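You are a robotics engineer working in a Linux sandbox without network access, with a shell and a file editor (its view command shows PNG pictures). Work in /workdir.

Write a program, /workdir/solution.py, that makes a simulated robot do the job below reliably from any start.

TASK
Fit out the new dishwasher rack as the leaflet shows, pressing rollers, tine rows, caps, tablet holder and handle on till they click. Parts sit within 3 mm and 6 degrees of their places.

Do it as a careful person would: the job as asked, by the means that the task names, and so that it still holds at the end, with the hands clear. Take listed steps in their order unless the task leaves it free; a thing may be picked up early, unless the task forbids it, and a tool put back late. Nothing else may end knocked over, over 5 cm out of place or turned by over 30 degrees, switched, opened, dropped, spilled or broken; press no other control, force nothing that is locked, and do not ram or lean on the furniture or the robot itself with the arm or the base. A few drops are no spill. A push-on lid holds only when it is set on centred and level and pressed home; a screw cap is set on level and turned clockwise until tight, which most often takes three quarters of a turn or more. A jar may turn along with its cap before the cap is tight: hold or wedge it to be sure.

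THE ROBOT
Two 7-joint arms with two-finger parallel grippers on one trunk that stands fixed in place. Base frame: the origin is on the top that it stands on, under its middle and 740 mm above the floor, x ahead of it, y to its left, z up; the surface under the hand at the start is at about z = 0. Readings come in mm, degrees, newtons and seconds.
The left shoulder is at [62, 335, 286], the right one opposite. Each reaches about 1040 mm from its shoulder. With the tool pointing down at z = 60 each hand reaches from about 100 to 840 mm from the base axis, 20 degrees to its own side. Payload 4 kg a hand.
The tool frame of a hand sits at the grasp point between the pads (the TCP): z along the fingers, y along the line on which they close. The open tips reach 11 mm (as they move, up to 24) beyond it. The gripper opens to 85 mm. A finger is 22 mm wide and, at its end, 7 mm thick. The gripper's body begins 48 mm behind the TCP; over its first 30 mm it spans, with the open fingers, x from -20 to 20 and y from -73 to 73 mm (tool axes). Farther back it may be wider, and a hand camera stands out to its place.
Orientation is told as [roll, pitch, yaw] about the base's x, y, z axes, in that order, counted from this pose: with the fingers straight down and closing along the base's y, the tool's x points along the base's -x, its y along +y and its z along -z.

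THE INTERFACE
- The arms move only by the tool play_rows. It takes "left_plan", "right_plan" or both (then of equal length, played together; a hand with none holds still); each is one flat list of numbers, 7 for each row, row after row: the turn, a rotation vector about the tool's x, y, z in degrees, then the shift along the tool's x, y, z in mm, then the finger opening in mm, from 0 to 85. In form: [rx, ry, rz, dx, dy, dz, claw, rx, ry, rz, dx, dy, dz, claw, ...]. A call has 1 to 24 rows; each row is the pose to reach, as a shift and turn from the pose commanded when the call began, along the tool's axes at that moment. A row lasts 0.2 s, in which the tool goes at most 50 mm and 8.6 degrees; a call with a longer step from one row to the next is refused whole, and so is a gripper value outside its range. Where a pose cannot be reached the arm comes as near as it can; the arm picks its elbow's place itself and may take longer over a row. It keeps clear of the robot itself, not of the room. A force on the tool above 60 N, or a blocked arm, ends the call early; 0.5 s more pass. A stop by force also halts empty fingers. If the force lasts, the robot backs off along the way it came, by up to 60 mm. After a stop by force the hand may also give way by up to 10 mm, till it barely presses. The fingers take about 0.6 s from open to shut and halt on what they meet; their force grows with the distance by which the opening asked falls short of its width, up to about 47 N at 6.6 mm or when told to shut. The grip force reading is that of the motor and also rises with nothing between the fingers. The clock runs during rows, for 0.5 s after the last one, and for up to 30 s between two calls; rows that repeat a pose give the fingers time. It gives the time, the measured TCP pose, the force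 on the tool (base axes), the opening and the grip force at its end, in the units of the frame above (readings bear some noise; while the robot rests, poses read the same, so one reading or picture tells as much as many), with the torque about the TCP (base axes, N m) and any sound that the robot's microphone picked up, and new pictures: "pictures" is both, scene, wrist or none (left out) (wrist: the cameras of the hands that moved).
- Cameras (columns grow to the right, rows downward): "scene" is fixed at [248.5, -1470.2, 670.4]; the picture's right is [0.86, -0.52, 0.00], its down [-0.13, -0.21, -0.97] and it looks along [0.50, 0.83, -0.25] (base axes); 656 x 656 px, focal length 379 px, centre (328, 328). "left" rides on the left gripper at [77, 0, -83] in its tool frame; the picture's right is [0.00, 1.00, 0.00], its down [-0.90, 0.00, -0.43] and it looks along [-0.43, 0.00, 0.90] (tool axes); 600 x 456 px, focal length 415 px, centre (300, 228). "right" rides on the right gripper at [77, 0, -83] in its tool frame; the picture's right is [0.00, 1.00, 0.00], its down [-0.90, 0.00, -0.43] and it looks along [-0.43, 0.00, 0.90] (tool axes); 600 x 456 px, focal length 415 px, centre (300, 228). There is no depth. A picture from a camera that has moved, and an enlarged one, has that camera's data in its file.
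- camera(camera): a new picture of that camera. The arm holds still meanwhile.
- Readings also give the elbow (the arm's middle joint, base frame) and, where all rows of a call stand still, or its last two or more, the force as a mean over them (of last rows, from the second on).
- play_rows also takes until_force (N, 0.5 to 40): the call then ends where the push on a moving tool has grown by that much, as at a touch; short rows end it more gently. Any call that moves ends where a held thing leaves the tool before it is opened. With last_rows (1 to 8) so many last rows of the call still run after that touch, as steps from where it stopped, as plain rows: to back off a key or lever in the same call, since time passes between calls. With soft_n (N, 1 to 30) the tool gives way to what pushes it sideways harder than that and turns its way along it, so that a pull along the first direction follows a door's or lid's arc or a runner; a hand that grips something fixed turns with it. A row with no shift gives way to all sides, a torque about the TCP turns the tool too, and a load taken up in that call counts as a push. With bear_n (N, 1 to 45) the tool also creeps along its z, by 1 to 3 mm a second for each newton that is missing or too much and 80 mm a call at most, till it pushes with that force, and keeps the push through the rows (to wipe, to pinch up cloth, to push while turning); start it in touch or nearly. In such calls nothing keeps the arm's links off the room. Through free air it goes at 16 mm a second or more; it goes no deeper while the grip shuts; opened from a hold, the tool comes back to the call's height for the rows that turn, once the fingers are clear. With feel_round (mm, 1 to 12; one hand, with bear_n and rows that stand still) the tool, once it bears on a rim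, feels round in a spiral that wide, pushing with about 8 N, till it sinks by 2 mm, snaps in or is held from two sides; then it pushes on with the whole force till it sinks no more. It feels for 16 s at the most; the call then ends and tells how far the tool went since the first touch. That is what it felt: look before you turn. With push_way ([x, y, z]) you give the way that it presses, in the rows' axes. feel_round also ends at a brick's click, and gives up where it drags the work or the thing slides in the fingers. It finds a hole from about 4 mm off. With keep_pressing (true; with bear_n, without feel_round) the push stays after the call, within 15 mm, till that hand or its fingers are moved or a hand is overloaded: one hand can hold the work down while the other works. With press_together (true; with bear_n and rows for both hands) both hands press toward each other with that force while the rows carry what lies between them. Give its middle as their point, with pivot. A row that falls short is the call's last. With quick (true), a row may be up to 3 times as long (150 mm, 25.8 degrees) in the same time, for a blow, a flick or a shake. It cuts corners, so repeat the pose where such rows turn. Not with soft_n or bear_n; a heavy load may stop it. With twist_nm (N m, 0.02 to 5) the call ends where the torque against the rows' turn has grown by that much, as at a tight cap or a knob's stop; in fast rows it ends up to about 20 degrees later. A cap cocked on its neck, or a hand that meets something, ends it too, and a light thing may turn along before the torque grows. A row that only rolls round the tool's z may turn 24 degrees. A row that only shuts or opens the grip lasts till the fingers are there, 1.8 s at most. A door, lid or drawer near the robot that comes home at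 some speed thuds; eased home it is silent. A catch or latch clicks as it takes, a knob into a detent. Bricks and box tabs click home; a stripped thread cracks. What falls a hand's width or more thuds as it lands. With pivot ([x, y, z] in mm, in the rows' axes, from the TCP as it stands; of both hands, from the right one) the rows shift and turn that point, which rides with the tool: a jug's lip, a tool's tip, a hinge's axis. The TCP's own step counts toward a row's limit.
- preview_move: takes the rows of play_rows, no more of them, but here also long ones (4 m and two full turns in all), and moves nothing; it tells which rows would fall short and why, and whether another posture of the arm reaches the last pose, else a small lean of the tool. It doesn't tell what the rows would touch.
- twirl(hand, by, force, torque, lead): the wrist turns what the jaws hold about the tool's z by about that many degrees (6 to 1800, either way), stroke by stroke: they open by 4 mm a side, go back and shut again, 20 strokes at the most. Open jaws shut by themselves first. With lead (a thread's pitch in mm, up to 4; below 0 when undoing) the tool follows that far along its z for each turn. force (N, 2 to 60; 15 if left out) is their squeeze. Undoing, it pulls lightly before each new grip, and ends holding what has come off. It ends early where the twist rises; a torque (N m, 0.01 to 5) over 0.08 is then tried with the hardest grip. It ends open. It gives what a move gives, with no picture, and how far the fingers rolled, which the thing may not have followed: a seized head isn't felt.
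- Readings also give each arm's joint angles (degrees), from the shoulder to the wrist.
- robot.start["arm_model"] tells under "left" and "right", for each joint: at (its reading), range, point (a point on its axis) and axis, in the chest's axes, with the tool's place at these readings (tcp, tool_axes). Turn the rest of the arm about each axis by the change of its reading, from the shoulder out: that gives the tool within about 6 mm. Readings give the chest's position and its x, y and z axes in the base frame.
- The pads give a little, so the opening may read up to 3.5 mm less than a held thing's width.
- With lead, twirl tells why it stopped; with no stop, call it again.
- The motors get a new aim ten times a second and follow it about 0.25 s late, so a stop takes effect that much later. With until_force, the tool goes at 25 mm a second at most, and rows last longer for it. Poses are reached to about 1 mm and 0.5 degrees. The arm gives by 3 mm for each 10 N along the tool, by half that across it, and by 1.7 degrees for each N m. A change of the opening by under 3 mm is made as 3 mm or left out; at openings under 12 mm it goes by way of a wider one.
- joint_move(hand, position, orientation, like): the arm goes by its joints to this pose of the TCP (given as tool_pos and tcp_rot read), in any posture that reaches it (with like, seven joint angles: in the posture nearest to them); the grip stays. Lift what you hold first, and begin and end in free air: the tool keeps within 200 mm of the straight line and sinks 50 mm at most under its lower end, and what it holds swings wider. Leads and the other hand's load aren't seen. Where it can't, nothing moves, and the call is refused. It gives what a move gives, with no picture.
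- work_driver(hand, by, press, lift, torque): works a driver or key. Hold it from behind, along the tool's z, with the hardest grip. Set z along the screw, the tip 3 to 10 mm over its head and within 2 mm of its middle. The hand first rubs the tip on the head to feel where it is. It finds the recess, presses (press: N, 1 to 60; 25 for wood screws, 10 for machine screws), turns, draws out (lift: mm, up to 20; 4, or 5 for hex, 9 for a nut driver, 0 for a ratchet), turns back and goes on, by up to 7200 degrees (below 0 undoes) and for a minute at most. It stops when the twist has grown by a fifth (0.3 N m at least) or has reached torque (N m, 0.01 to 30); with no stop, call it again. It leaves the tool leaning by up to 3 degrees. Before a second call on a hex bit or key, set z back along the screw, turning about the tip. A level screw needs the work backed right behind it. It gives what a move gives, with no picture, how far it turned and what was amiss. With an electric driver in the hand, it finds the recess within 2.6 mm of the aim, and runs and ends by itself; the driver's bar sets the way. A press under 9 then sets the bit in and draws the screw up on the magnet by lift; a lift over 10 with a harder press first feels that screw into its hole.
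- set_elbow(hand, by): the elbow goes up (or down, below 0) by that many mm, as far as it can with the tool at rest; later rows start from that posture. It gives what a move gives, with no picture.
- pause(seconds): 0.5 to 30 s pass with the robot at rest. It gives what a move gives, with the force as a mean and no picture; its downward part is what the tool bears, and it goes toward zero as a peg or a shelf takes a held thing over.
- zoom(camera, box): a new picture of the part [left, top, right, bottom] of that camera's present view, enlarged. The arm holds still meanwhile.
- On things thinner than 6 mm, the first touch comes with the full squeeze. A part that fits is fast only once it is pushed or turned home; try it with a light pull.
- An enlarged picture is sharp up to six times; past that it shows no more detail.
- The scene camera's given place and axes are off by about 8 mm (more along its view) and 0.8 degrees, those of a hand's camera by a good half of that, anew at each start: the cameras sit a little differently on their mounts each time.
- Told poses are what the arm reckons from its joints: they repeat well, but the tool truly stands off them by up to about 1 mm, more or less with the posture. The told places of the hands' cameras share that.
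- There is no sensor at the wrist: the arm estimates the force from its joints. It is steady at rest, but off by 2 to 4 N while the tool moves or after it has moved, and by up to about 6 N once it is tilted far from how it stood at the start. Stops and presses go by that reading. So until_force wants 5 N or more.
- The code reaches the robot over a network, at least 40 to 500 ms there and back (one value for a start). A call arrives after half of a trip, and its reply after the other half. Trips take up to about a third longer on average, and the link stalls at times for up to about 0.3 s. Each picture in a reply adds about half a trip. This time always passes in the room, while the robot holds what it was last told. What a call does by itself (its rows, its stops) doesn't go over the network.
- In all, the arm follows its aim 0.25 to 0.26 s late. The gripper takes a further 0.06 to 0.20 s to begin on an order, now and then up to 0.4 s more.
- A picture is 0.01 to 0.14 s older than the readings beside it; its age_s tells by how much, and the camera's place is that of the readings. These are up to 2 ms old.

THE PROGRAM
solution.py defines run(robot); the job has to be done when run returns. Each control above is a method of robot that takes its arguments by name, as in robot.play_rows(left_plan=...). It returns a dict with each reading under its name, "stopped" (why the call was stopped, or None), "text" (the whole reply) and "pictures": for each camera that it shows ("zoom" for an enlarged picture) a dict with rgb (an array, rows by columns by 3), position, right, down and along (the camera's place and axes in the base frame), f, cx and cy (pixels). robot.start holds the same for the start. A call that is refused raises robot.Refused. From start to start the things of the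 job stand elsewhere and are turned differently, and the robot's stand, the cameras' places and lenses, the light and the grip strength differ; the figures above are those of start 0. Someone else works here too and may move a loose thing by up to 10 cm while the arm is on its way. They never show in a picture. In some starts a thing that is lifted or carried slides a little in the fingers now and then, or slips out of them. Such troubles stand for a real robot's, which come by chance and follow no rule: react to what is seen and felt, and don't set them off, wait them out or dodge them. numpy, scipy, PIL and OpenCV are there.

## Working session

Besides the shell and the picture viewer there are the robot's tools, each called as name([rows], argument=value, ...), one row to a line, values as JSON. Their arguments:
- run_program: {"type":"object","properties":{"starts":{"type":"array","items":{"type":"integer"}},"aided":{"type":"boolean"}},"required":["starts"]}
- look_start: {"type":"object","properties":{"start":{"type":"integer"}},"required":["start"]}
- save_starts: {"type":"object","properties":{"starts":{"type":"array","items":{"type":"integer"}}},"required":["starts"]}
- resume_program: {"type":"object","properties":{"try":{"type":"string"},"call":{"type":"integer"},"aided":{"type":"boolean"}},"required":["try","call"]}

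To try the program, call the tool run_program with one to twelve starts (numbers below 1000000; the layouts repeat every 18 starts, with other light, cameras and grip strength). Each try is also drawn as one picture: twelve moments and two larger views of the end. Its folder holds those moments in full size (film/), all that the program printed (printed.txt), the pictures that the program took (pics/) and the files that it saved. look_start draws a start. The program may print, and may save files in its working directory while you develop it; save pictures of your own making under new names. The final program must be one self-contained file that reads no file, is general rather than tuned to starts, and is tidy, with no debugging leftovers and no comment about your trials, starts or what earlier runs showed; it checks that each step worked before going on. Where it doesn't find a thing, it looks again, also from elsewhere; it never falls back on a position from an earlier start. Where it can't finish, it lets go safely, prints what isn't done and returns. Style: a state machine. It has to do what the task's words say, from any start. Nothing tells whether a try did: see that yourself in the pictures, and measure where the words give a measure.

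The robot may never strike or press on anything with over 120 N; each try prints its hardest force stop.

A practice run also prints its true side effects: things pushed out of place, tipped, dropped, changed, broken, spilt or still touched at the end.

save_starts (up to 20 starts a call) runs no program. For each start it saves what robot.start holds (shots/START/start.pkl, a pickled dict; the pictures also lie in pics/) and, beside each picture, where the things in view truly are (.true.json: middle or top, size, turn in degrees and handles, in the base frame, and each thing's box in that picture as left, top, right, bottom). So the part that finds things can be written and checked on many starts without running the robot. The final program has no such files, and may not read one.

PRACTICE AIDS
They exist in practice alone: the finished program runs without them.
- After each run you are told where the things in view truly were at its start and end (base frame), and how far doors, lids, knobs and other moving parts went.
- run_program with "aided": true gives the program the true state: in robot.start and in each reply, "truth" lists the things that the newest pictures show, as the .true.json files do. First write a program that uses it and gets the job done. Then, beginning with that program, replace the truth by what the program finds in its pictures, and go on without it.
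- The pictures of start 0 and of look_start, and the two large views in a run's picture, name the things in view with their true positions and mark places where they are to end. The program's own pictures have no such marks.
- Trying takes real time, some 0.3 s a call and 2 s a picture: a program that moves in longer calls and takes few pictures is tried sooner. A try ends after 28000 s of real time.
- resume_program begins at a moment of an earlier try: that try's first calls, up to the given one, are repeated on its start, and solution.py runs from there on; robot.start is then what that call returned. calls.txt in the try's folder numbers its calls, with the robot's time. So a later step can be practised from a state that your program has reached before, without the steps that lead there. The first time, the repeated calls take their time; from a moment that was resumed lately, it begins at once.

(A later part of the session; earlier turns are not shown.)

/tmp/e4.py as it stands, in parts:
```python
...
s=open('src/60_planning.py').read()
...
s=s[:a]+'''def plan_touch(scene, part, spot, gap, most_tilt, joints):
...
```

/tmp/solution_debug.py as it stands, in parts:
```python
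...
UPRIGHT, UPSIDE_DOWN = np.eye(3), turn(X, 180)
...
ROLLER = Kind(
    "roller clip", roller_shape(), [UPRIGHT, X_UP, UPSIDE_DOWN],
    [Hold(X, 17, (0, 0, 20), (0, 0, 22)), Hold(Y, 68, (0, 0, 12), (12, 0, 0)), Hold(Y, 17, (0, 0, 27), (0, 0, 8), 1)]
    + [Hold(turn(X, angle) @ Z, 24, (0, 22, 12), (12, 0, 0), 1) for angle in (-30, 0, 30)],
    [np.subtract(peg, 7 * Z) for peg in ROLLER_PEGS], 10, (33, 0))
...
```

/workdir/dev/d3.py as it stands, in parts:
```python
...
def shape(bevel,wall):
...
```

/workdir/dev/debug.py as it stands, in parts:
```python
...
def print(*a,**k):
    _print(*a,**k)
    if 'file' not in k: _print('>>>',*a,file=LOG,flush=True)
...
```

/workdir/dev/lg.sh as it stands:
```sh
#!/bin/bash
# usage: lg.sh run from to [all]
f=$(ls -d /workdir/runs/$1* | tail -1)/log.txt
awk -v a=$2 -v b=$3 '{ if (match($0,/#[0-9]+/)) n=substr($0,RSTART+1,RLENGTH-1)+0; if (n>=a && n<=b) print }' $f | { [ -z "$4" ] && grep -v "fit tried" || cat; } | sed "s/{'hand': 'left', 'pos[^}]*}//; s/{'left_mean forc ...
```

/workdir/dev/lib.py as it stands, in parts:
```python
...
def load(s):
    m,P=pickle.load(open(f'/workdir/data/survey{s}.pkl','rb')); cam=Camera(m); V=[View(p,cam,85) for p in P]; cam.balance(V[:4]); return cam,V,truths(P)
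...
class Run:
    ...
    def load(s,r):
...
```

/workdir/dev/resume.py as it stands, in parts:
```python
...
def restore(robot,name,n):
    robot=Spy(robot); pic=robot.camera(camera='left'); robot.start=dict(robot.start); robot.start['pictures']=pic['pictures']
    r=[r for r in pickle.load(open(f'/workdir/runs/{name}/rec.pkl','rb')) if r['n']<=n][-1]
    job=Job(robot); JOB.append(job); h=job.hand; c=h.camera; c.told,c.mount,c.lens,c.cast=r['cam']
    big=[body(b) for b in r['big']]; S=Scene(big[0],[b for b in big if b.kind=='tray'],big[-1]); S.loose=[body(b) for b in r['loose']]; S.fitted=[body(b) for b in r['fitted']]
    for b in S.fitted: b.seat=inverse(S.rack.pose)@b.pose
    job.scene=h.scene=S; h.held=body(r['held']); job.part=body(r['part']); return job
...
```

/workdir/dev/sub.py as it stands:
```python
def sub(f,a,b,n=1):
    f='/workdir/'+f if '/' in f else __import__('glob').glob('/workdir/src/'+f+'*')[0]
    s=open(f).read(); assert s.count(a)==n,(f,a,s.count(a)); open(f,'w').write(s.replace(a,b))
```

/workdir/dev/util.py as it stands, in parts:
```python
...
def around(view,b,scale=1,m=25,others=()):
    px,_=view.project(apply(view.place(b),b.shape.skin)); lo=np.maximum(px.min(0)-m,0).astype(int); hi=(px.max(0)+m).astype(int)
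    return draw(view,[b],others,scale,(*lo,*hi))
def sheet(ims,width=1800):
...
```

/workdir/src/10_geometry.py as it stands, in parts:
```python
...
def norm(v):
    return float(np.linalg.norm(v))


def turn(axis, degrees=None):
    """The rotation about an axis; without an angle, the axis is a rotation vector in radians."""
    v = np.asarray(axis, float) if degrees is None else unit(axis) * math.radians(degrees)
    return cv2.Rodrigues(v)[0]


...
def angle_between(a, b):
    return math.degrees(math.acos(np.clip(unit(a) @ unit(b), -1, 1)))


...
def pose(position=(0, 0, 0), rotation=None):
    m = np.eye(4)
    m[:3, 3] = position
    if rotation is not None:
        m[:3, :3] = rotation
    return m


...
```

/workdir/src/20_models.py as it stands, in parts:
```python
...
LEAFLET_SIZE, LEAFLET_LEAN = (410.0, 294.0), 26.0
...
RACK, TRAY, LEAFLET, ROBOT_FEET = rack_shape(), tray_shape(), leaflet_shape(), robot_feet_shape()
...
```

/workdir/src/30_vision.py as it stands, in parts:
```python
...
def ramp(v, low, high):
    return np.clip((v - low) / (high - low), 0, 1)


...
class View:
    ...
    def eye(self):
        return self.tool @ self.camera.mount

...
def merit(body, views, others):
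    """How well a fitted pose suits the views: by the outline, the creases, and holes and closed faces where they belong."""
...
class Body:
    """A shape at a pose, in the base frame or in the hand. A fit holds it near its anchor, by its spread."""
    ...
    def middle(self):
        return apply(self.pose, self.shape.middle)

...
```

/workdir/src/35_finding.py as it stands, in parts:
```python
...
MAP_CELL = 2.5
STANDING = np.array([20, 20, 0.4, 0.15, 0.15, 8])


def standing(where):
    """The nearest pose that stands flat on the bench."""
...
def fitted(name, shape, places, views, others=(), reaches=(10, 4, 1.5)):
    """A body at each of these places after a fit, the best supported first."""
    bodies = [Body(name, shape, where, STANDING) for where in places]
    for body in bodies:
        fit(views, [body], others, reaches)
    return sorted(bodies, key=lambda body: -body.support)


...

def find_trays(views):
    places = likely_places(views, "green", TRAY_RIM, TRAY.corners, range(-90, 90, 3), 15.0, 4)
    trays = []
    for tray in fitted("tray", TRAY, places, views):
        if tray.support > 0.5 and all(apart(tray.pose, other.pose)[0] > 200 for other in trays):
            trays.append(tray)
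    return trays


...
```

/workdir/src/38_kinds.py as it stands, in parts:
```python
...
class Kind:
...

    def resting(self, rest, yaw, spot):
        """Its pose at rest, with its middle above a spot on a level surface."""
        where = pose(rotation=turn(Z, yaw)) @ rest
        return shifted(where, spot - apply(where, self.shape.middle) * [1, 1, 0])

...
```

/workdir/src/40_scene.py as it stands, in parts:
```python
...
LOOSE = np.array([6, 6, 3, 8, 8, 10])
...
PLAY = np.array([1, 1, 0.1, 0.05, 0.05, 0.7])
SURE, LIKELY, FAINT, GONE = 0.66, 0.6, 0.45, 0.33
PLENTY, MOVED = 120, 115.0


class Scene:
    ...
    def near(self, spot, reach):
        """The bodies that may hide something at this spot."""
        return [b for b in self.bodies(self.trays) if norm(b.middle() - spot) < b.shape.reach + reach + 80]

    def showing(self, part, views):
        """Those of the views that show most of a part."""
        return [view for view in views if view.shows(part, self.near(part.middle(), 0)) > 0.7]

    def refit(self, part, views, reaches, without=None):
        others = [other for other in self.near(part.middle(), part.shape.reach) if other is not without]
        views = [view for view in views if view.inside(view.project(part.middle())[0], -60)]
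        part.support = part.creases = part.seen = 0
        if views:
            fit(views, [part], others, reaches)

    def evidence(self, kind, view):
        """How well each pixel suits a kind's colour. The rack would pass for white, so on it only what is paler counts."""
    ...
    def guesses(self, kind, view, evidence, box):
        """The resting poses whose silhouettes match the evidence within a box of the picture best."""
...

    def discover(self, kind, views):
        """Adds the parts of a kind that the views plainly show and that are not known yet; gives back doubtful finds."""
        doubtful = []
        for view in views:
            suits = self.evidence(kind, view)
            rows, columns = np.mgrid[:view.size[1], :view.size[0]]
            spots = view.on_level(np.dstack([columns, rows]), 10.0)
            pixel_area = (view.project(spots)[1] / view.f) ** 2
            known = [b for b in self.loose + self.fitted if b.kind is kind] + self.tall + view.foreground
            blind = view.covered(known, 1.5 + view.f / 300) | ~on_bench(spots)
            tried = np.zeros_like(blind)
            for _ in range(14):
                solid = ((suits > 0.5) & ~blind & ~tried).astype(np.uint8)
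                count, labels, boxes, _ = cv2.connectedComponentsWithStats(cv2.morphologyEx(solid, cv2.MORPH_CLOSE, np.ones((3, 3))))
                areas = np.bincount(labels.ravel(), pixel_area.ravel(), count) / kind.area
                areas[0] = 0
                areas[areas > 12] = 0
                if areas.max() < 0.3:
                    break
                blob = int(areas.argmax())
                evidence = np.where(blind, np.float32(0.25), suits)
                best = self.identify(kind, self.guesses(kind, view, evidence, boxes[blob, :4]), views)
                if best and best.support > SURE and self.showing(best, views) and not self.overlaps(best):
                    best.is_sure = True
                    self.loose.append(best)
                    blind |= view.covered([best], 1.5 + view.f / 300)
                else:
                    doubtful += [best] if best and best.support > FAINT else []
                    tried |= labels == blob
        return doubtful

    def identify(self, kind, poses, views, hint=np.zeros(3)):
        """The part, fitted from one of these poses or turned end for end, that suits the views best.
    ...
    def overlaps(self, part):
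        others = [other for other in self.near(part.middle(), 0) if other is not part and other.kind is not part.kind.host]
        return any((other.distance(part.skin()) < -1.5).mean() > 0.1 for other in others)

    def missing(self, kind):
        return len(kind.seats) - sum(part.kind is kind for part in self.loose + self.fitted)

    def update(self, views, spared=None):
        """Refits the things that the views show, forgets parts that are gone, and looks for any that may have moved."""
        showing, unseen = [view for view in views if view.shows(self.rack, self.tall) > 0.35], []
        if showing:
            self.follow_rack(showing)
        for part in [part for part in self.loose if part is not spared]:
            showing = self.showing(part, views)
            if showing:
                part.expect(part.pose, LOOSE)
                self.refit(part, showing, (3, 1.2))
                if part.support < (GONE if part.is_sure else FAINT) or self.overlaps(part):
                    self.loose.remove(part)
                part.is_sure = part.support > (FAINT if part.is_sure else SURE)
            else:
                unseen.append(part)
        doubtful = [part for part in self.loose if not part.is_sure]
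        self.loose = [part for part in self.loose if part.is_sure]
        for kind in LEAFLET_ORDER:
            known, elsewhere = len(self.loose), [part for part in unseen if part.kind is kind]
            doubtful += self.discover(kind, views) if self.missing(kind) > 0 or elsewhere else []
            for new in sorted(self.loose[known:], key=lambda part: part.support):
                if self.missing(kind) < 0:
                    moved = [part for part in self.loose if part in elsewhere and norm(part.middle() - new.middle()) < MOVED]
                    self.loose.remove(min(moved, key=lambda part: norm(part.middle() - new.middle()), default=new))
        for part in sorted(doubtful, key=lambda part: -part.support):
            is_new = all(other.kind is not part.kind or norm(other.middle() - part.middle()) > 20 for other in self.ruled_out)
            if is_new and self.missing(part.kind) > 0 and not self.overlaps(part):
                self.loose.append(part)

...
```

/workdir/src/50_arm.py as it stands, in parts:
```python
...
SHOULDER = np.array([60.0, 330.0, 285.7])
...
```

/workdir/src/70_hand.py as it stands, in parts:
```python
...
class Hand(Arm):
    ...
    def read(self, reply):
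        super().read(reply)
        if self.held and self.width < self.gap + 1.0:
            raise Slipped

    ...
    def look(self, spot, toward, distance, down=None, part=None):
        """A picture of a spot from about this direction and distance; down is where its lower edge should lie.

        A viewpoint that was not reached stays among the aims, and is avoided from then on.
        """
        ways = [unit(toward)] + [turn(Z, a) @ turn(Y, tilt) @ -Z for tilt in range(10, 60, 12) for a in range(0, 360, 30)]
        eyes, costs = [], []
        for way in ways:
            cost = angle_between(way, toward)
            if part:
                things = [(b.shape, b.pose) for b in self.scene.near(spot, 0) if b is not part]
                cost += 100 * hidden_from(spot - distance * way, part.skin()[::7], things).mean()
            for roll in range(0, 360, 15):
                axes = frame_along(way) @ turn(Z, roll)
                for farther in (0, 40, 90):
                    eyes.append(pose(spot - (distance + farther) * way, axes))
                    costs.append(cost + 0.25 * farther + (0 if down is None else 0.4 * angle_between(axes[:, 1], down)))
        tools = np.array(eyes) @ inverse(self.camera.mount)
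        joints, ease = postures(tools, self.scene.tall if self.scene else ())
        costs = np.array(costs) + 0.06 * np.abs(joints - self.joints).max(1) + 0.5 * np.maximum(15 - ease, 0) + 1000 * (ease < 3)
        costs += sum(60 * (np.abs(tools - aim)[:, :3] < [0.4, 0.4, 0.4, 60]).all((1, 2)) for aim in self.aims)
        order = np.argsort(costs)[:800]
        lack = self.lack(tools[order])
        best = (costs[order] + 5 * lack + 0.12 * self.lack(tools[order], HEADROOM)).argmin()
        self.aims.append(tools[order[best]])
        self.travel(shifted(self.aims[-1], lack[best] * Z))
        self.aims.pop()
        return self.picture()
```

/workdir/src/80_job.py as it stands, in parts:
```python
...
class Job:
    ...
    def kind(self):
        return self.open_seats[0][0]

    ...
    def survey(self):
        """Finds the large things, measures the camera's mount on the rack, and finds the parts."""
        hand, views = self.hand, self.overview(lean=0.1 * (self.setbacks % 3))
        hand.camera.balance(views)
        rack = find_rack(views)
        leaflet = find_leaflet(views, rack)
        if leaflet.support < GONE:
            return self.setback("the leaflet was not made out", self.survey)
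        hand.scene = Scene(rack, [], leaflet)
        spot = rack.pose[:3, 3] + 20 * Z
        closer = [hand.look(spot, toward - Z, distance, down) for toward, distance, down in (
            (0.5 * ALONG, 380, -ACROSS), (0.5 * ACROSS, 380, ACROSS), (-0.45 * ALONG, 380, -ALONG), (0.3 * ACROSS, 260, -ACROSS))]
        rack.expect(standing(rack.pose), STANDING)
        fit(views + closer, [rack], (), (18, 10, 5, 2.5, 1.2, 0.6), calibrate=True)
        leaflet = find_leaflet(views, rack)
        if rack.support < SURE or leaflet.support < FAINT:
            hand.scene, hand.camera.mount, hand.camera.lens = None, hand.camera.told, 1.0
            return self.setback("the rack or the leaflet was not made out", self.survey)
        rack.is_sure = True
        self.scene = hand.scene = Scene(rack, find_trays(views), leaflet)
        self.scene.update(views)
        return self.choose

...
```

View /tmp/s.png

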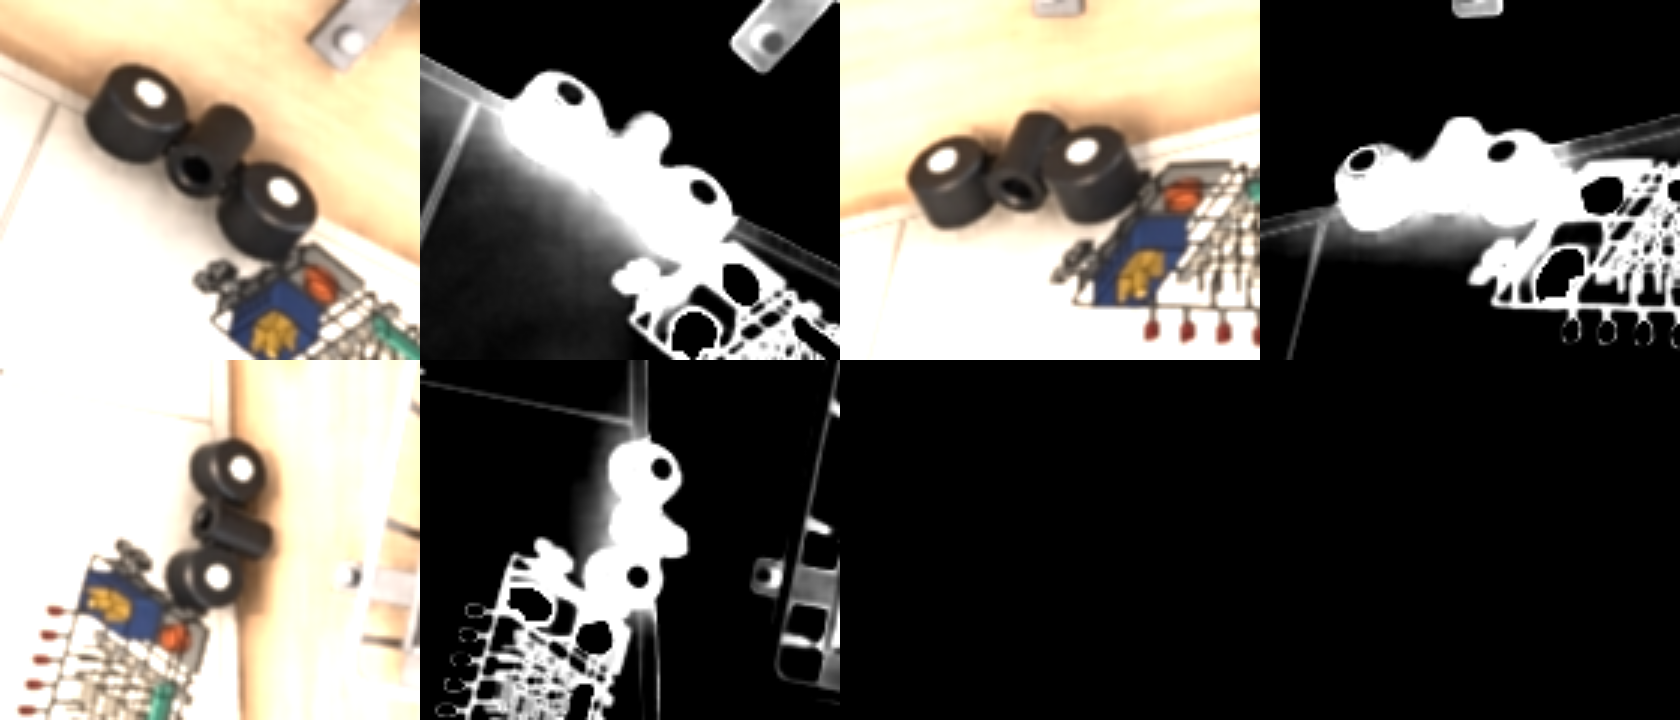

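```bash
cd /workdir && cp -r src dev/src_049 && python3 - <<'EOF'
exec(open('dev/sub.py').read())
sub('40','''    def discover(self, kind, views):
        """Adds the parts of a kind that the views plainly show and that are not known yet; gives back doubtful finds."""
        doubtful = []
        for view in views:
            suits = self.evidence(kind, view)
''','''    def discover(self, kind, views, is_thorough=False):
        """Adds the parts of a kind that the views plainly show and that are not known yet; gives back doubtful finds.

        A thorough search allows for a part that leans on something, even on the leaflet's foot, amid its own shadow.
        """
        doubtful, tall = [], self.tall
        if is_thorough:
            tall = [tall[0], Body("leaflet", LEAFLET, tall[1].pose @ pose(turn(X, -LEAFLET_LEAN) @ (0, 0, 50)))]
        for view in views:
            suits = self.evidence(kind, view)
            if is_thorough and kind is ROLLER:
                suits *= ramp(view.rgb.mean(2), 95, 55)
''')
sub('40','''if b.kind is kind] + self.tall + view.foreground''','''if b.kind is kind] + tall + view.foreground''')
sub('40','''                best = self.identify(kind, self.guesses(kind, view, evidence, boxes[blob, :4]), views)
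''','''                poses = self.guesses(kind, view, evidence, boxes[blob, :4])
                poses += [kind.rolled(where, angle) for where in poses[:2] for angle in (-40, 40) if is_thorough]
                best = self.identify(kind, poses, views)
''')
sub('40','''            doubtful += self.discover(kind, views) if self.missing(kind) > 0 or elsewhere else []
''','''            doubtful += self.discover(kind, views) if self.missing(kind) > 0 or elsewhere else []
            doubtful += self.discover(kind, views, True) if self.missing(kind) > 0 and not spared else []
''')
sub('38','''    def resting(self, rest, yaw, spot):''','''    def rolled(self, where, angle):
        """Its pose after a turn about its longest axis."""
        return where @ pose(self.shape.middle, turn(np.eye(3)[self.shape.size.argmax()], angle)) @ pose(-self.shape.middle)

    def resting(self, rest, yaw, spot):''')
sub('35','''def find_trays(views):''','''def has_stayed(rack, views):
    """Whether each view that shows much of the rack shows it at its pose; it may have been moved between them."""
    probes = [fitted("rack", RACK, [rack.pose], [view], (), (0.6,))[0] for view in views]
    return rack.support > SURE and all(probe.support > SURE or probe.seen < 4 * PLENTY for probe in probes)


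def find_trays(views):''')
sub('35','''STANDING = np.array([20, 20, 0.4, 0.15, 0.15, 8])
''','''STANDING = np.array([20, 20, 0.4, 0.15, 0.15, 8])
SURE, LIKELY, FAINT, GONE = 0.66, 0.6, 0.45, 0.33
PLENTY = 120
''')
sub('40','''SURE, LIKELY, FAINT, GONE = 0.66, 0.6, 0.45, 0.33
PLENTY, MOVED = 120, 115.0
''','''MOVED = 115.0
''')
sub('80','if rack.support < SURE or leaflet.support < FAINT:','if not has_stayed(rack, views + closer) or leaflet.support < FAINT:')
EOF
cat > dev/c2.py <<'EOF'
exec(open('/workdir/dev/lib.py').read())
run=Run('049_start132'); ims=[]
for n in (357,382,406,431,451):
    V,S,part,held=run.load(n)
    S.loose=[b for b in S.loose if b.kind is not ROLLER]
    t=time.time(); k=len(S.loose); D=S.discover(ROLLER,V,True)
    print(n,len(V),'%.0fs'%(time.time()-t),[(round(b.support,2),b.middle(),b.pose[:3,2]) for b in S.loose[k:]],'doubt',[(round(b.support,2),b.middle(),S.overlaps(b)) for b in D])
    for b in S.loose[k:]: ims+=[around(v,b,4,20) for v in S.showing(b,V)]
cv2.imwrite('/tmp/s.png',sheet(ims))
EOF
python3 dev/c2.py
```

```text
357 2 1s [(0.9, array([320.54, 467.6 ,  17.3 ]), array([ 0.15, -0.51, -0.85]))] doubt []
382 4 1s [(0.91, array([321.45, 465.68,  20.34]), array([ 0.16, -0.53, -0.83]))] doubt []
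406 12 3s [(0.75, array([319.4 , 471.78,  25.28]), array([-0.12,  0.48,  0.87]))] doubt []
431 10 4s [(0.85, array([320.65, 467.37,  17.32]), array([ 0.15, -0.51, -0.85]))] doubt []
451 12 1s [(0.82, array([320.78, 467.29,  17.65]), array([ 0.15, -0.5 , -0.86]))] doubt []
```

```bash
cd /workdir && python3 - <<'EOF'
exec(open('dev/sub.py').read())
sub('40','''        doubtful, tall = [], self.tall
        if is_thorough:
            tall = [tall[0], Body("leaflet", LEAFLET, tall[1].pose @ pose(turn(X, -LEAFLET_LEAN) @ (0, 0, 50)))]
''','''        doubtful, (robot, leaflet) = [], self.tall
        if is_thorough:
            leaflet = Body("leaflet", LEAFLET, leaflet.pose @ pose(turn(X, -LEAFLET_LEAN) @ (0, 0, 50)))
''')
sub('40','''if b.kind is kind] + tall + view.foreground''','''if b.kind is kind] + [robot, leaflet] + view.foreground''')
sub('70','''        costs += sum(60 * (''','''        costs += 2 * np.maximum(140 - np.linalg.norm((tools[:, :3, 3] - SHOULDER)[:, :2], axis=1), 0)
        costs += sum(60 * (''')
EOF
cat dev/resume.py; cat dev/y4.py; grep -n "" runs/049_start132/calls.txt | sed -n '350,362p' | cut -c1-150
```

```text
KINDS={k.name:k for k in LEAFLET_ORDER}
BIG={'rack':RACK,'tray':TRAY,'robot':ROBOT_FEET,'leaflet':LEAFLET}
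def body(l):
    if l is None: return None
    n,p,h=l; k=KINDS.get(n); b=Body(k or n,k.shape if k else BIG[n],p,GRIPPED if h else LOOSE,h); b.is_sure=True; return b
def restore(robot,name,n):
    robot=Spy(robot); pic=robot.camera(camera='left'); robot.start=dict(robot.start); robot.start['pictures']=pic['pictures']
    r=[r for r in pickle.load(open(f'/workdir/runs/{name}/rec.pkl','rb')) if r['n']<=n][-1]
    job=Job(robot); JOB.append(job); h=job.hand; c=h.camera; c.told,c.mount,c.lens,c.cast=r['cam']
    big=[body(b) for b in r['big']]; S=Scene(big[0],[b for b in big if b.kind=='tray'],big[-1]); S.loose=[body(b) for b in r['loose']]; S.fitted=[body(b) for b in r['fitted']]
    for b in S.fitted: b.seat=inverse(S.rack.pose)@b.pose
    job.scene=h.scene=S; h.held=body(r['held']); job.part=body(r['part']); return job
def tracker(job):
    h=job.hand; S=job.scene; r0=S.rack.pose.copy(); last=[r0]
    def track(what=''):
        v=h.picture()
        r=Body('rack',RACK,last[0],NUDGED); _fit([v],[r],[*S.tall,*S.loose,*S.fitted],(4,1.5,.6)); last[0]=r.pose
        b=copy.copy(h.held); b.expect(b.pose,GRIPPED); v.foreground[1]=b; _fit([v],[b],S.near(h.tool[:3,3],0),(2,.6))
        rel=inverse(r.pose@job.open_seats[0][1])@h.tool@b.pose; rel0=inverse(r0@job.open_seats[0][1])@h.tool@h.held.pose
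        print(what,'rack',(difference(inverse(r0)@r.pose,np.eye(4))*DEG)[[0,1,5]],'in seat',rel[:3,3],rel[2,:2]*57.3,'slip',difference(b.pose,h.held.pose)*DEG,'by tool',rel0[:3,3],rel0[2,:2]*57.3,'F',r0[:3,:3].T@h.force,h.width)
    return track
def run(robot):
    job=restore(robot,NAME,CALL); h=job.hand; h.gap=7; job.open_seats=[s for s in job.open_seats if s[0] is DIVIDER]
    kind=DIVIDER; S=job.scene
    job.plan=Plan(0,kind.holds[0],inverse(h.held.pose),None,None,(64,64)); job.plan.is_seating=True
    job.target=inverse(job.host.pose)@min((job.seat()@s for s in kind.spins),key=lambda p:apart(p,h.tool@h.held.pose)[1])
    def ease(draw,share,start):
        hand, axes = h, S.rack.pose[:3, :3]
        upright = job.host.pose @ job.target
        tilted = nudged(upright, np.r_[0, 0, 0, share*axes @ DIP])
        def tool(where, aside, height):
            lift = upright[2, 3] + kind.lead + height - apply(where, kind.shape.skin)[:, 2].min()
            return shifted(where, axes @ (aside, aside, lift)) @ inverse(hand.held.pose)
        hand.move(tool(tilted, start, 4), step=8.0)
        hand.settle(tool(tilted, start, 4))
        if (hand.creep(tool(tilted, start, -4), step=1.5) and hand.move(tool(tilted, draw, -4), step=1.5)
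                and hand.creep(tool(upright, draw, -4), step=3.0, force=12.0)):
            hand.move(tool(upright, 0, -4), step=3.0)
            for _ in range(2):
                if job.height() > 2:
                    hand.touch(job.height() + 3, max(1.5, kind.lead / 20))
    out={}
    for k in range(N):
        for opt in OPTS:
            r0=S.rack.pose.copy(); p0=h.held.pose.copy()
            ease(*opt); ok=job.judge()==job.release
            moved=norm((S.rack.pose@job.target-r0@job.target)[:2,3])
            out.setdefault(opt,[]).append('%s%.0f'%('' if ok else 'F',moved)); log(opt,ok,moved,difference(h.held.pose,p0)*DEG)
            if ok:
                part=job.host.pose@job.target; h.held=None; h.grip(24); t=part@job.plan.grip; h.move(t,step=3); h.settle(t); h.grip(7)
                h.held=Body(kind,kind.shape,inverse(job.plan.grip),GRIPPED,True)
            h.move(shifted(h.tool,(75-job.height())*Z),step=5); h.move(job.goal(75),step=10); job.align()
    for o in out: _print(o,' '.join(out[o]))
NAME,CALL,N='044_start118',1234,10
OPTS=[(-1.3,1,2.5),(-.7,1,2.5),(-.2,1,2.5),(0,0,0)]
350:350 724.2 s joint_move
351:351 728.5 s joint_move
352:352 729.4 s play_rows
353:353 731.1 s play_rows
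354:354 732.4 s play_rows
355:355 733.7 s play_rows
356:356 736.7 s joint_move
357:357 736.9 s camera
358:358 741.3 s joint_move
359:359 741.5 s camera
360:360 749.0 s joint_move
361:361 752.3 s joint_move
362:362 754.4 s play_rows
```

```bash
cd /workdir && cat > dev/y5.py <<'EOF'
_run=run
def run(robot):
    job=restore(robot,NAME,CALL); S=job.scene
    r=[r for r in pickle.load(open(f'/workdir/runs/{NAME}/rec.pkl','rb')) if r['n']<=CALL][-1]
    for b,s in zip(S.fitted,job.open_seats): job.taken_seats[b]=s
    job.open_seats=job.open_seats[-r['seats']:]
    job.park=getattr(job,STATE)
    global Job,Spy
    spy=job.robot; Spy=lambda r:spy; Job=lambda r:job
    _run(robot)
EOF
cat src/*.py dev/debug.py dev/resume.py dev/y5.py > solution.py; echo "NAME,CALL,STATE,STOP='049_start132',355,'look_round',14" >> solution.py
```

```text
(no output)
```

resume_program(try="049_start132", call=355, aided=true)

```text
start 132: the program ran to its end; ended at 4335 s after 1618 calls; force stops 0; side effects: none; picture: runs/050_start132/film.png
truly, at the start (base frame, mm): wire rack frame middle [483.0, 329.0, 44.0], turned 123.0 degrees; cutlery holder middle [640.0, 540.0, 35.0], turned 46.0 degrees; cutlery divider middle [699.0, 600.0, 45.0], turned 46.0 degrees; tine row middle [365.0, 1.0, 30.0], turned 46.0 degrees; tine row middle [328.0, 37.0, 30.0], turned 46.0 degrees; tine row middle [290.0, 73.0, 30.0], turned 46.0 degrees; tine row middle [252.0, 109.0, 30.0], turned 46.0 degrees; rack handle middle [133.0, 210.0, 9.0], turned 6.0 degrees; roller clip middle [741.0, 423.0, 21.0], turned 46.0 degrees; roller clip middle [780.0, 462.0, 21.0], turned 46.0 degrees; roller clip middle [818.0, 501.0, 21.0], turned 46.0 degrees; roller clip middle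 [790.0, 587.0, 13.0], turned -60.0 degrees; prong cap middle [381.0, 172.0, 11.0], turned -96.0 degrees; prong cap middle [437.0, 65.0, 11.0], turned -19.0 degrees; prong cap middle [406.0, 108.0, 11.0], turned 28.0 degrees; prong cap middle [270.0, 255.0, 11.0], turned -50.0 degrees
truly, at the end (base frame, mm): wire rack frame middle [481.0, 331.0, 44.0], turned 123.0 degrees; cutlery holder middle [640.0, 540.0, 35.0], turned 46.0 degrees; cutlery divider middle [699.0, 600.0, 45.0], turned 46.0 degrees; tine row middle [365.0, 1.0, 30.0], turned 46.0 degrees; tine row middle [328.0, 37.0, 30.0], turned 46.0 degrees; tine row middle [290.0, 73.0, 30.0], turned 46.0 degrees; tine row middle [252.0, 109.0, 30.0], turned 46.0 degrees; rack handle middle [133.0, 210.0, 9.0], turned 6.0 degrees; roller clip middle [618.0, 239.0, 19.0], turned 123.0 degrees; roller clip middle [507.0, 167.0, 19.0], turned 123.0 degrees; roller clip middle [451.0, 494.0, 19.0], turned -57.0 degrees; roller clip middle [754.0, 441.0, 21.0], turned -120.0 degrees; prong cap middle [381.0, 172.0, 11.0], turned -96.0 degrees; prong cap middle [437.0, 65.0, 11.0], turned -19.0 degrees; prong cap middle [406.0, 108.0, 11.0], turned 28.0 degrees; prong cap middle [270.0, 255.0, 11.0], turned -50.0 degrees
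roller clip: it slipped out
roller clip: the way was blocked
roller clip: the way was blocked
roller clip: it gets no nearer to its seat
roller clip: it gets no nearer to its seat
roller clip: it gets no nearer to its seat
roller clip: it gets no nearer to its seat
roller clip: it gets no nearer to its seat
roller clip: it gets no nearer to its seat
roller clip: it gets no nearer to its seat
roller clip: it gets no nearer to its seat
roller clip: it gets no nearer to its seat
stopping: no roller clip was found
not fitted: roller clip, tine row, tine row, tine row, tine row, prong cap, prong cap, prong cap, prong cap, prong cap, prong cap, tablet holder, cutlery holder, cutlery divider, handle
```

```bash
cd /workdir; grep -E "^==|plan|>>>|truth|SLID|REFUS" runs/050_start132/log.txt | grep -v "== \(choose\|prepare\|carry\|grasp\)" | cut -c1-170 | head -90
```

```text
== look_round  #1 t=0 cpu=0
== lose  #2 t=736 cpu=0
>>> roller clip: it slipped out
== look_round  #6 t=741 cpu=0
== inspect  #10 t=747 cpu=4
   truth roller clip [-1.5  4.6  8. ] 147 mine 32 [-9.0, 43.0]
   plan r0:14.0 h1 15d/13>37d/0 g84,76 part-in-tool [-5.   0.  15.6] pick [327.2 465.9  35.6] place [742.  434.9  24.2]
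== set_down  #34 t=816 cpu=12
== inspect  #40 t=825 cpu=12
   truth roller clip [ 0.3 -0.4  6.8] 180 mine 0 [4.0, 37.0]
   plan S1.0 h1 7u/0>7u/0 g76,76 part-in-tool [ 2.5  0.  11.1] pick [750.9 440.6  33.9] place [337.8 424.9  25.4]
== align  #73 t=890 cpu=15
== back_off  #74 t=893 cpu=15
>>> roller clip: the way was blocked
== replan  #81 t=904 cpu=18
== align  #84 t=912 cpu=19
== back_off  #85 t=915 cpu=19
>>> roller clip: the way was blocked
== put_aside  #92 t=926 cpu=21
== set_down  #97 t=940 cpu=22
== inspect  #103 t=950 cpu=22
   truth roller clip [-0.1  1.1 -1.2] 180 mine 180 [4.0, 37.0]
   plan r2:13.2 h1 7d/0>7d/0 g76,76 part-in-tool [0.  0.  0.6] pick [752.9 443.2  24.9] place [753.6 441.6  24.5]
== set_down  #131 t=1021 cpu=31
== inspect  #137 t=1030 cpu=31
   truth roller clip [-0.7  1.  -1.4] 180 mine 180 [4.0, 37.0]
   plan r2:13.2 h1 7d/0>7d/0 g76,76 part-in-tool [0.  0.  0.6] pick [754.3 442.   24.6] place [753.6 441.6  24.5]
== set_down  #160 t=1087 cpu=42
== inspect  #166 t=1096 cpu=42
   truth roller clip [-0.6  1.1 -1.4] 180 mine 180 [4.0, 37.0]
   plan r2:13.2 h1 7d/0>7d/0 g76,76 part-in-tool [0.  0.  0.6] pick [754.3 442.   24.7] place [753.6 441.6  24.5]
== set_down  #190 t=1154 cpu=54
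>>> roller clip: it gets no nearer to its seat
== search  #196 t=1164 cpu=54
== inspect  #208 t=1187 cpu=55
   truth roller clip [ 0.1  0.1 -1.5] 180 mine 180 [4.0, 37.0]
   plan r2:13.2 h1 7d/0>7d/0 g76,76 part-in-tool [0.  0.  0.6] pick [754.  442.   24.5] place [753.6 441.6  24.5]
== set_down  #239 t=1258 cpu=67
== inspect  #245 t=1267 cpu=67
   truth roller clip [-0.1  0.4 -1.3] 180 mine 180 [4.0, 37.0]
   plan r2:13.2 h1 7d/0>7d/0 g76,76 part-in-tool [0.  0.  0.6] pick [753.9 441.3  24.7] place [753.6 441.6  24.5]
== set_down  #269 t=1326 cpu=78
== inspect  #275 t=1336 cpu=78
   truth roller clip [-0.   0.6 -1.3] 180 mine 180 [4.0, 37.0]
   plan r2:13.2 h1 7d/0>7d/0 g76,76 part-in-tool [0.  0.  0.6] pick [754.  441.6  24.8] place [753.6 441.6  24.5]
== set_down  #299 t=1394 cpu=90
== inspect  #305 t=1404 cpu=90
   truth roller clip [ 0.2  0.4 -1.1] 180 mine 180 [4.0, 37.0]
   plan r2:13.2 h1 7d/0>7d/0 g76,76 part-in-tool [0.  0.  0.6] pick [754.1 442.4  24.9] place [753.6 441.6  24.5]
== set_down  #328 t=1461 cpu=102
== inspect  #334 t=1471 cpu=102
   truth roller clip [-0.1  1.  -1.3] 180 mine 180 [4.0, 37.0]
   plan r2:13.2 h1 7d/0>7d/0 g76,76 part-in-tool [0.  0.  0.6] pick [753.9 441.9  24.8] place [753.6 441.6  24.5]
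== set_down  #358 t=1531 cpu=114
>>> roller clip: it gets no nearer to its seat
== search  #364 t=1540 cpu=114
== inspect  #391 t=1583 cpu=118
   truth roller clip [-0.8  0.3 -1.4] 180 mine 180 [4.0, 37.0]
   plan r2:13.2 h1 7d/0>7d/0 g76,76 part-in-tool [0.  0.  0.6] pick [754.2 441.2  24.7] place [753.6 441.6  24.5]
== set_down  #420 t=1651 cpu=132
== inspect  #426 t=1660 cpu=132
   truth roller clip [ 0.2  1.  -1.3] 180 mine 180 [4.0, 37.0]
   plan r2:13.2 h1 7d/0>7d/0 g76,76 part-in-tool [0.  0.  0.6] pick [754.1 441.9  24.8] place [753.6 441.6  24.5]
== set_down  #449 t=1718 cpu=143
== inspect  #455 t=1727 cpu=143
   truth roller clip [-0.6  0.5 -1.3] 180 mine 180 [4.0, 37.0]
   plan r2:13.2 h1 7d/0>7d/0 g76,76 part-in-tool [0.  0.  0.6] pick [754.4 442.4  24.8] place [753.6 441.6  24.5]
== set_down  #479 t=1784 cpu=154
== inspect  #485 t=1794 cpu=154
   truth roller clip [-0.1  0.4 -1.2] 180 mine 180 [4.0, 37.0]
   plan r2:13.2 h1 7d/0>7d/0 g76,76 part-in-tool [0.  0.  0.6] pick [753.8 442.4  24.8] place [753.6 441.6  24.5]
== set_down  #509 t=1852 cpu=165
== inspect  #515 t=1861 cpu=165
   truth roller clip [-0.7  0.7 -1.3] 180 mine 180 [4.0, 37.0]
   plan r2:13.2 h1 7d/0>7d/0 g76,76 part-in-tool [0.  0.  0.6] pick [754.2 442.7  24.8] place [753.6 441.6  24.5]
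== set_down  #539 t=1920 cpu=176
>>> roller clip: it gets no nearer to its seat
== search  #545 t=1929 cpu=176
== inspect  #567 t=1967 cpu=179
   truth roller clip [ 0.  -0.  -1.5] 180 mine 180 [4.0, 37.0]
   plan r2:13.2 h1 7d/0>7d/0 g76,76 part-in-tool [0.  0.  0.6] pick [754.  441.9  24.6] place [753.6 441.6  24.5]
== set_down  #598 t=2038 cpu=191
== inspect  #604 t=2048 cpu=191
   truth roller clip [-0.1  0.8 -1.3] 180 mine 180 [4.0, 37.0]
   plan r2:13.2 h1 7d/0>7d/0 g76,76 part-in-tool [0.  0.  0.6] pick [753.9 441.7  24.8] place [753.6 441.6  24.5]
== set_down  #628 t=2106 cpu=202
== inspect  #634 t=2116 cpu=202
   truth roller clip [ 0.2  0.8 -1.2] 180 mine 180 [4.0, 37.0]
   plan r2:13.2 h1 7d/0>7d/0 g76,76 part-in-tool [0.  0.  0.6] pick [754.1 441.7  24.9] place [753.6 441.6  24.5]
== set_down  #658 t=2174 cpu=214
```

```bash
cd /workdir && dev/lg.sh 050_start132 10 60 all | grep -E "fit|truth|camera" | cut -c1-130; dev/lg.sh 050_start132 103 120 all | grep -E "fit|truth|camera" | cut -c1-130
```

```text
 #10 camera
 fit follow rack sup 0.91 n1243 d[-0.1 0.1 0. -0.1 -0. 0.1] at[480.7 332.3 44. ] 
 #15 camera
 #19 camera
 fit tried roller clip sup 0.59 n337 d[ 0.2 0. -0.5 1.6 1.4 -0.5] at[319.5 471.6 25. ] z[-0.2 0.5 0.8] hol []
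 fit tried roller clip sup 0.32 n293 d[ 3.2 -1.5 3.2 -12.1 -8.1 -0.8] at[318.9 472. 19.1] z[-0.1 0.2 1. ] hol []
 fit tried roller clip sup 0.70 n329 d[ 1.4 6.4 -3. -31. -9.9 0.1] at[320.4 467.9 16.1] z[ 0.2 -0.5 -0.8] hol []
 fit tried roller clip sup 0.32 n280 d[-0.7 2.1 0.8 -1.6 -1.6 -2. ] at[318.8 468.5 17.3] z[ 0. -0. -1.] hol []
 fit tried roller clip sup 0.37 n340 d[ 0.1 -2.9 -1.7 -3.6 0.7 0.3] at[319.5 467.8 23.8] z[ 0.2 -0.6 -0.8] hol []
 fit tried roller clip sup 0.71 n340 d[ 1.4 0.4 -4.4 -19.3 -0.5 1.2] at[320.6 467.4 16.8] z[ 0.2 -0.5 -0.8] hol []
 fit tried roller clip sup 0.25 n317 d[-1.9 3.1 -0.5 3.8 6. -0.5] at[320. 470.2 16.3] z[-0.1 0.5 0.9] hol []
 fit tried roller clip sup 0.26 n252 d[-0.9 2.5 1.2 -2.2 3.5 8.4] at[318.8 471.7 18.5] z[0. 0.1 1. ] hol []
 fit tried roller clip sup 0.59 n334 d[ 0.1 4.6 0.7 3.9 -0.5 -0.4] at[319.5 471.5 25.1] z[-0.2 0.5 0.8] hol []
 fit tried roller clip sup 0.25 n318 d[-2. 3.8 -1.2 4.2 4.7 -1.5] at[319.9 470.2 16.3] z[-0.1 0.5 0.9] hol []
 fit tried roller clip sup 0.71 n335 d[-0.9 -1.8 -0.2 -4.1 -4.7 1.7] at[320.6 467.4 16.8] z[ 0.2 -0.5 -0.8] hol []
 fit tried roller clip sup 0.72 n332 d[ -1.6 3.6 -5. -28.1 -9.9 6.4] at[320.4 467.8 16.2] z[ 0.2 -0.5 -0.8] hol []
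 fit level roller clip sup 0.59 n336 d[-0. 0. -0. 0.1 0.2 -0. ] at[319.5 471.6 25. ] 
 truth roller clip [-1.5 4.6 8. ] 147 mine 32 [-9.0, 43.0]
 #22 camera
 fit grasp roller clip sup 0.63 n185 d[-0.2 0.3 0.1 0.9 0.7 -0.2] at[319.6 471.7 25.3] 
 #34 camera
 fit held roller clip sup 0.64 n163 d[ 1.1 0.7 1.1 -1.5 0.1 3.4] at[-6.6 -0.3 13.1] 
 #45 camera
 #54 camera
 fit tried roller clip sup 0.64 n348 d[-0.3 0.5 -1.1 0.1 0.4 0.6] at[754.2 442.6 28. ] z[-0. -0. 1.] hol []
 fit tried roller clip sup 0.76 n350 d[ 0.5 -0.9 -1. 0.6 -0.4 -5.3] at[754.1 442.8 19.5] z[ 0. 0. -1.] hol []
 fit tried roller clip sup 0.34 n373 d[ 0.5 -0.2 3.4 -7.4 11.5 -5.2] at[752.8 439.6 12. ] z[ 0.8 0.5 -0.2] hol []
 fit tried roller clip sup 0.76 n351 d[-0.5 -1. -1. 0.6 -0.4 -5.3] at[754.1 442.8 19.5] z[ 0. 0. -1.] hol []
 fit tried roller clip sup 0.24 n351 d[-2.1 -2.9 -2.6 -7.6 16.9 -4.2] at[758.1 443.6 15.1] z[-0.8 -0.5 0.3] hol []
 fit tried roller clip sup 0.76 n350 d[-0.2 0.1 -8.6 0.2 -0.2 -0.1] at[754.1 442.8 19.5] z[ 0. 0. -1.] hol []
 fit tried roller clip sup 0.65 n348 d[ 0.1 -0.3 8.4 -0.5 0.3 -0.1] at[754.2 442.6 27.9] z[-0. -0. 1.] hol []
 fit tried roller clip sup 0.26 n349 d[ 4.2 3.1 1. -0. 2.5 -1.8] at[756.9 443.1 13.6] z[-0.8 -0.5 0.3] hol []
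 fit tried roller clip sup 0.65 n348 d[ 0.1 -0.3 8.4 -0.5 0.3 -0.1] at[754.2 442.6 27.9] z[-0. -0. 1.] hol []
 fit tried roller clip sup 0.45 n354 d[-1. 2.1 8.6 -2.1 -1.3 -0.6] at[757.3 445.4 23.6] z[ 0.8 0.5 -0.3] hol []
 fit tried roller clip sup 0.65 n348 d[ 0.1 -0.3 8.4 -0.4 0.3 0. ] at[754.2 442.6 27.9] z[-0. -0. 1.] hol []
 fit tried roller clip sup 0.76 n351 d[-0.3 0. -8.4 0.5 -0.3 -0. ] at[754.1 442.8 19.5] z[ 0. 0. -1.] hol []
 fit tried roller clip sup 0.31 n360 d[-1.9 -1.3 3.7 -2. -0.7 2.1] at[754.8 442.2 17.1] z[ 0.8 0.5 -0.3] hol []
 fit tried roller clip sup 0.76 n351 d[-0.3 0. -8.4 0.4 -0.3 -0. ] at[754.1 442.8 19.5] z[ 0. 0. -1.] hol []
 fit tried roller clip sup 0.27 n355 d[ 0. -2.9 -6.9 -1.3 0.6 -3.9] at[756.9 443.5 17. ] z[-0.8 -0.4 0.3] hol []
 fit level roller clip sup 0.65 n348 d[-0. -0. -0. -0.1 0.1 0. ] at[754.3 442.6 27.8] 
 truth roller clip [ 0.3 -0.4 6.8] 180 mine 0 [4.0, 37.0]
 #108 camera
 #113 camera
 fit tried roller clip sup 0.65 n348 d[-1.2 0.9 -0.8 -0.4 0.3 1.1] at[753.3 443. 27.9] z[-0. 0. 1.] hol []
 fit tried roller clip sup 0.80 n359 d[ 0.8 0.5 -1. -0. 0.7 -1.9] at[753. 443.1 19.4] z[-0. -0. -1.] hol []
 fit tried roller clip sup 0.80 n359 d[ 0.3 0.6 -1. -0.1 0.7 -1.9] at[753. 443.1 19.4] z[-0. -0. -1.] hol []
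 fit tried roller clip sup 0.81 n357 d[-0. -0.2 -8.4 0.8 0.9 -0.2] at[753. 443.1 19.4] z[-0. 0. -1.] hol []
 fit tried roller clip sup 0.65 n349 d[ 0.5 -0.1 8.4 -0.3 -0.8 0.3] at[753.3 443. 27.9] z[-0. 0. 1.] hol []
 fit tried roller clip sup 0.65 n349 d[ 0.5 -0.1 8.4 -0.2 -0.8 0.3] at[753.3 443. 27.9] z[-0. 0. 1.] hol []
 fit tried roller clip sup 0.65 n349 d[ 0.5 -0.3 8.4 -0.7 -0.8 0.2] at[753.3 443. 27.9] z[-0. 0. 1.] hol []
 fit tried roller clip sup 0.80 n359 d[-0. -0.1 -8.4 0.3 0.9 -0.2] at[753. 443.1 19.5] z[-0. 0. -1.] hol []
 fit tried roller clip sup 0.80 n359 d[-0. -0.1 -8.4 0.5 0.9 -0.2] at[753. 443.1 19.4] z[-0. 0. -1.] hol []
 fit level roller clip sup 0.79 n357 d[-0. 0.3 0.1 -1.4 0.1 -0.4] at[752.9 443.1 19.5] 
 fit level roller clip sup 0.79 n359 d[ 0. 0.1 -0.7 -0. 0. -0.1] at[752.9 443.1 19.8] 
 truth roller clip [-0.1 1.1 -1.2] 180 mine 180 [4.0, 37.0]
 #118 camera
 fit grasp roller clip sup 0.77 n186 d[-0.3 0.3 -0.1 -1.2 -0.4 0.7] at[752.8 443. 19.7] 
```

```bash
cd /workdir && cat > dev/c4.py <<'EOF'
exec(open('/workdir/dev/lib.py').read())
M=[(np.array([0,0,7.]),-Z,5.5,True),(np.array([0,0,33.]),Z,5.5,False)]
rows=[]
for d in sorted(_g.glob('/workdir/runs/049_start*'))+['/workdir/runs/050_start132']:
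    run=Run(d.split('/')[-1]); k=0
    for r in run.R:
        if r['state']!='inspect' or not r['part'] or r['part'][0]!='roller clip' or len(r['views'])!=2: continue
        V,S,part,_=run.load(r)
        if part not in S.loose: continue
        k+=1
        if '050' in d and k>4: break
        S.loose.remove(part); res=[]
        for p in (part.pose, part.pose@pose(24*Z,UPSIDE_DOWN)):
            b=Body(ROLLER,ROLLER.shape,p,LOOSE); S.refit(b,V,(5,2.5,1.2)); ROLLER.shape.marks=[]; m0=merit(b,V,S.near(b.middle(),0)); ROLLER.shape.marks=M; m1=merit(b,V,S.near(b.middle(),0)); res.append((m0,m1))
        print(d[-12:],r['n'],'tilt %.0f'%angle_between(part.pose[:3,2],Z),'margin %.2f with marks %.2f'%(res[0][0]-res[1][0],res[0][1]-res[1][1]))
EOF
python3 dev/c4.py > /tmp/c4.txt; wc -l /tmp/c4.txt; sort -k6 -g /tmp/c4.txt | head -12; echo; sort -k9 -g /tmp/c4.txt | head -8; grep 050 /tmp/c4.txt
```

```text
100 /tmp/c4.txt
050_start132 113 tilt 180 margin -0.05 with marks 0.35
049_start135 36 tilt 0 margin -0.01 with marks -0.21
049_start135 734 tilt 1 margin -0.01 with marks -0.12
050_start132 19 tilt 32 margin 0.02 with marks -0.15
050_start132 54 tilt 0 margin 0.02 with marks -0.24
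049_start135 721 tilt 1 margin 0.03 with marks -0.03
050_start132 145 tilt 180 margin 0.03 with marks 0.28
049_start135 55 tilt 1 margin 0.04 with marks -0.11
049_start135 363 tilt 3 margin 0.05 with marks -0.04
049_start135 502 tilt 0 margin 0.05 with marks -0.13
049_start135 332 tilt 2 margin 0.06 with marks -0.06
049_start135 436 tilt 1 margin 0.06 with marks -0.03

050_start132 54 tilt 0 margin 0.02 with marks -0.24
049_start135 36 tilt 0 margin -0.01 with marks -0.21
049_start135 315 tilt 0 margin 0.08 with marks -0.16
050_start132 19 tilt 32 margin 0.02 with marks -0.15
049_start135 502 tilt 0 margin 0.05 with marks -0.13
049_start135 734 tilt 1 margin -0.01 with marks -0.12
049_start135 55 tilt 1 margin 0.04 with marks -0.11
049_start127 252 tilt 90 margin 0.20 with marks -0.07
050_start132 19 tilt 32 margin 0.02 with marks -0.15
050_start132 54 tilt 0 margin 0.02 with marks -0.24
050_start132 113 tilt 180 margin -0.05 with marks 0.35
050_start132 145 tilt 180 margin 0.03 with marks 0.28
```

```bash
cd /workdir && grep -v start135 /tmp/c4.txt | sort -k9 -g | head -24; echo;  grep -v start135 /tmp/c4.txt | sort -k6 -g | head -12
```

```text
050_start132 54 tilt 0 margin 0.02 with marks -0.24
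050_start132 19 tilt 32 margin 0.02 with marks -0.15
049_start127 252 tilt 90 margin 0.20 with marks -0.07
049_start131 122 tilt 0 margin 0.12 with marks -0.01
049_start133 101 tilt 0 margin 0.15 with marks 0.00
049_start133 171 tilt 0 margin 0.14 with marks 0.02
049_start127 167 tilt 0 margin 0.14 with marks 0.03
049_start124 115 tilt 0 margin 0.14 with marks 0.04
049_start125 110 tilt 0 margin 0.15 with marks 0.04
049_start133 253 tilt 90 margin 0.19 with marks 0.04
049_start134 103 tilt 0 margin 0.11 with marks 0.04
049_start131 32 tilt 0 margin 0.12 with marks 0.05
049_start133 33 tilt 0 margin 0.14 with marks 0.05
049_start125 190 tilt 0 margin 0.17 with marks 0.06
049_start126 115 tilt 0 margin 0.14 with marks 0.06
049_start128 166 tilt 0 margin 0.16 with marks 0.06
049_start132 337 tilt 0 margin 0.14 with marks 0.06
049_start134 143 tilt 0 margin 0.15 with marks 0.06
049_start124 204 tilt 0 margin 0.16 with marks 0.07
049_start126 175 tilt 0 margin 0.15 with marks 0.07
049_start127 102 tilt 0 margin 0.16 with marks 0.07
049_start126 34 tilt 0 margin 0.16 with marks 0.08
049_start129 124 tilt 0 margin 0.15 with marks 0.08
049_start132 194 tilt 0 margin 0.14 with marks 0.08

050_start132 113 tilt 180 margin -0.05 with marks 0.35
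050_start132 19 tilt 32 margin 0.02 with marks -0.15
050_start132 54 tilt 0 margin 0.02 with marks -0.24
050_start132 145 tilt 180 margin 0.03 with marks 0.28
049_start134 103 tilt 0 margin 0.11 with marks 0.04
049_start129 160 tilt 0 margin 0.12 with marks 0.18
049_start130 216 tilt 0 margin 0.12 with marks 0.16
049_start131 122 tilt 0 margin 0.12 with marks -0.01
049_start131 32 tilt 0 margin 0.12 with marks 0.05
049_start129 340 tilt 0 margin 0.13 with marks 0.20
049_start124 115 tilt 0 margin 0.14 with marks 0.04
049_start126 115 tilt 0 margin 0.14 with marks 0.06
```

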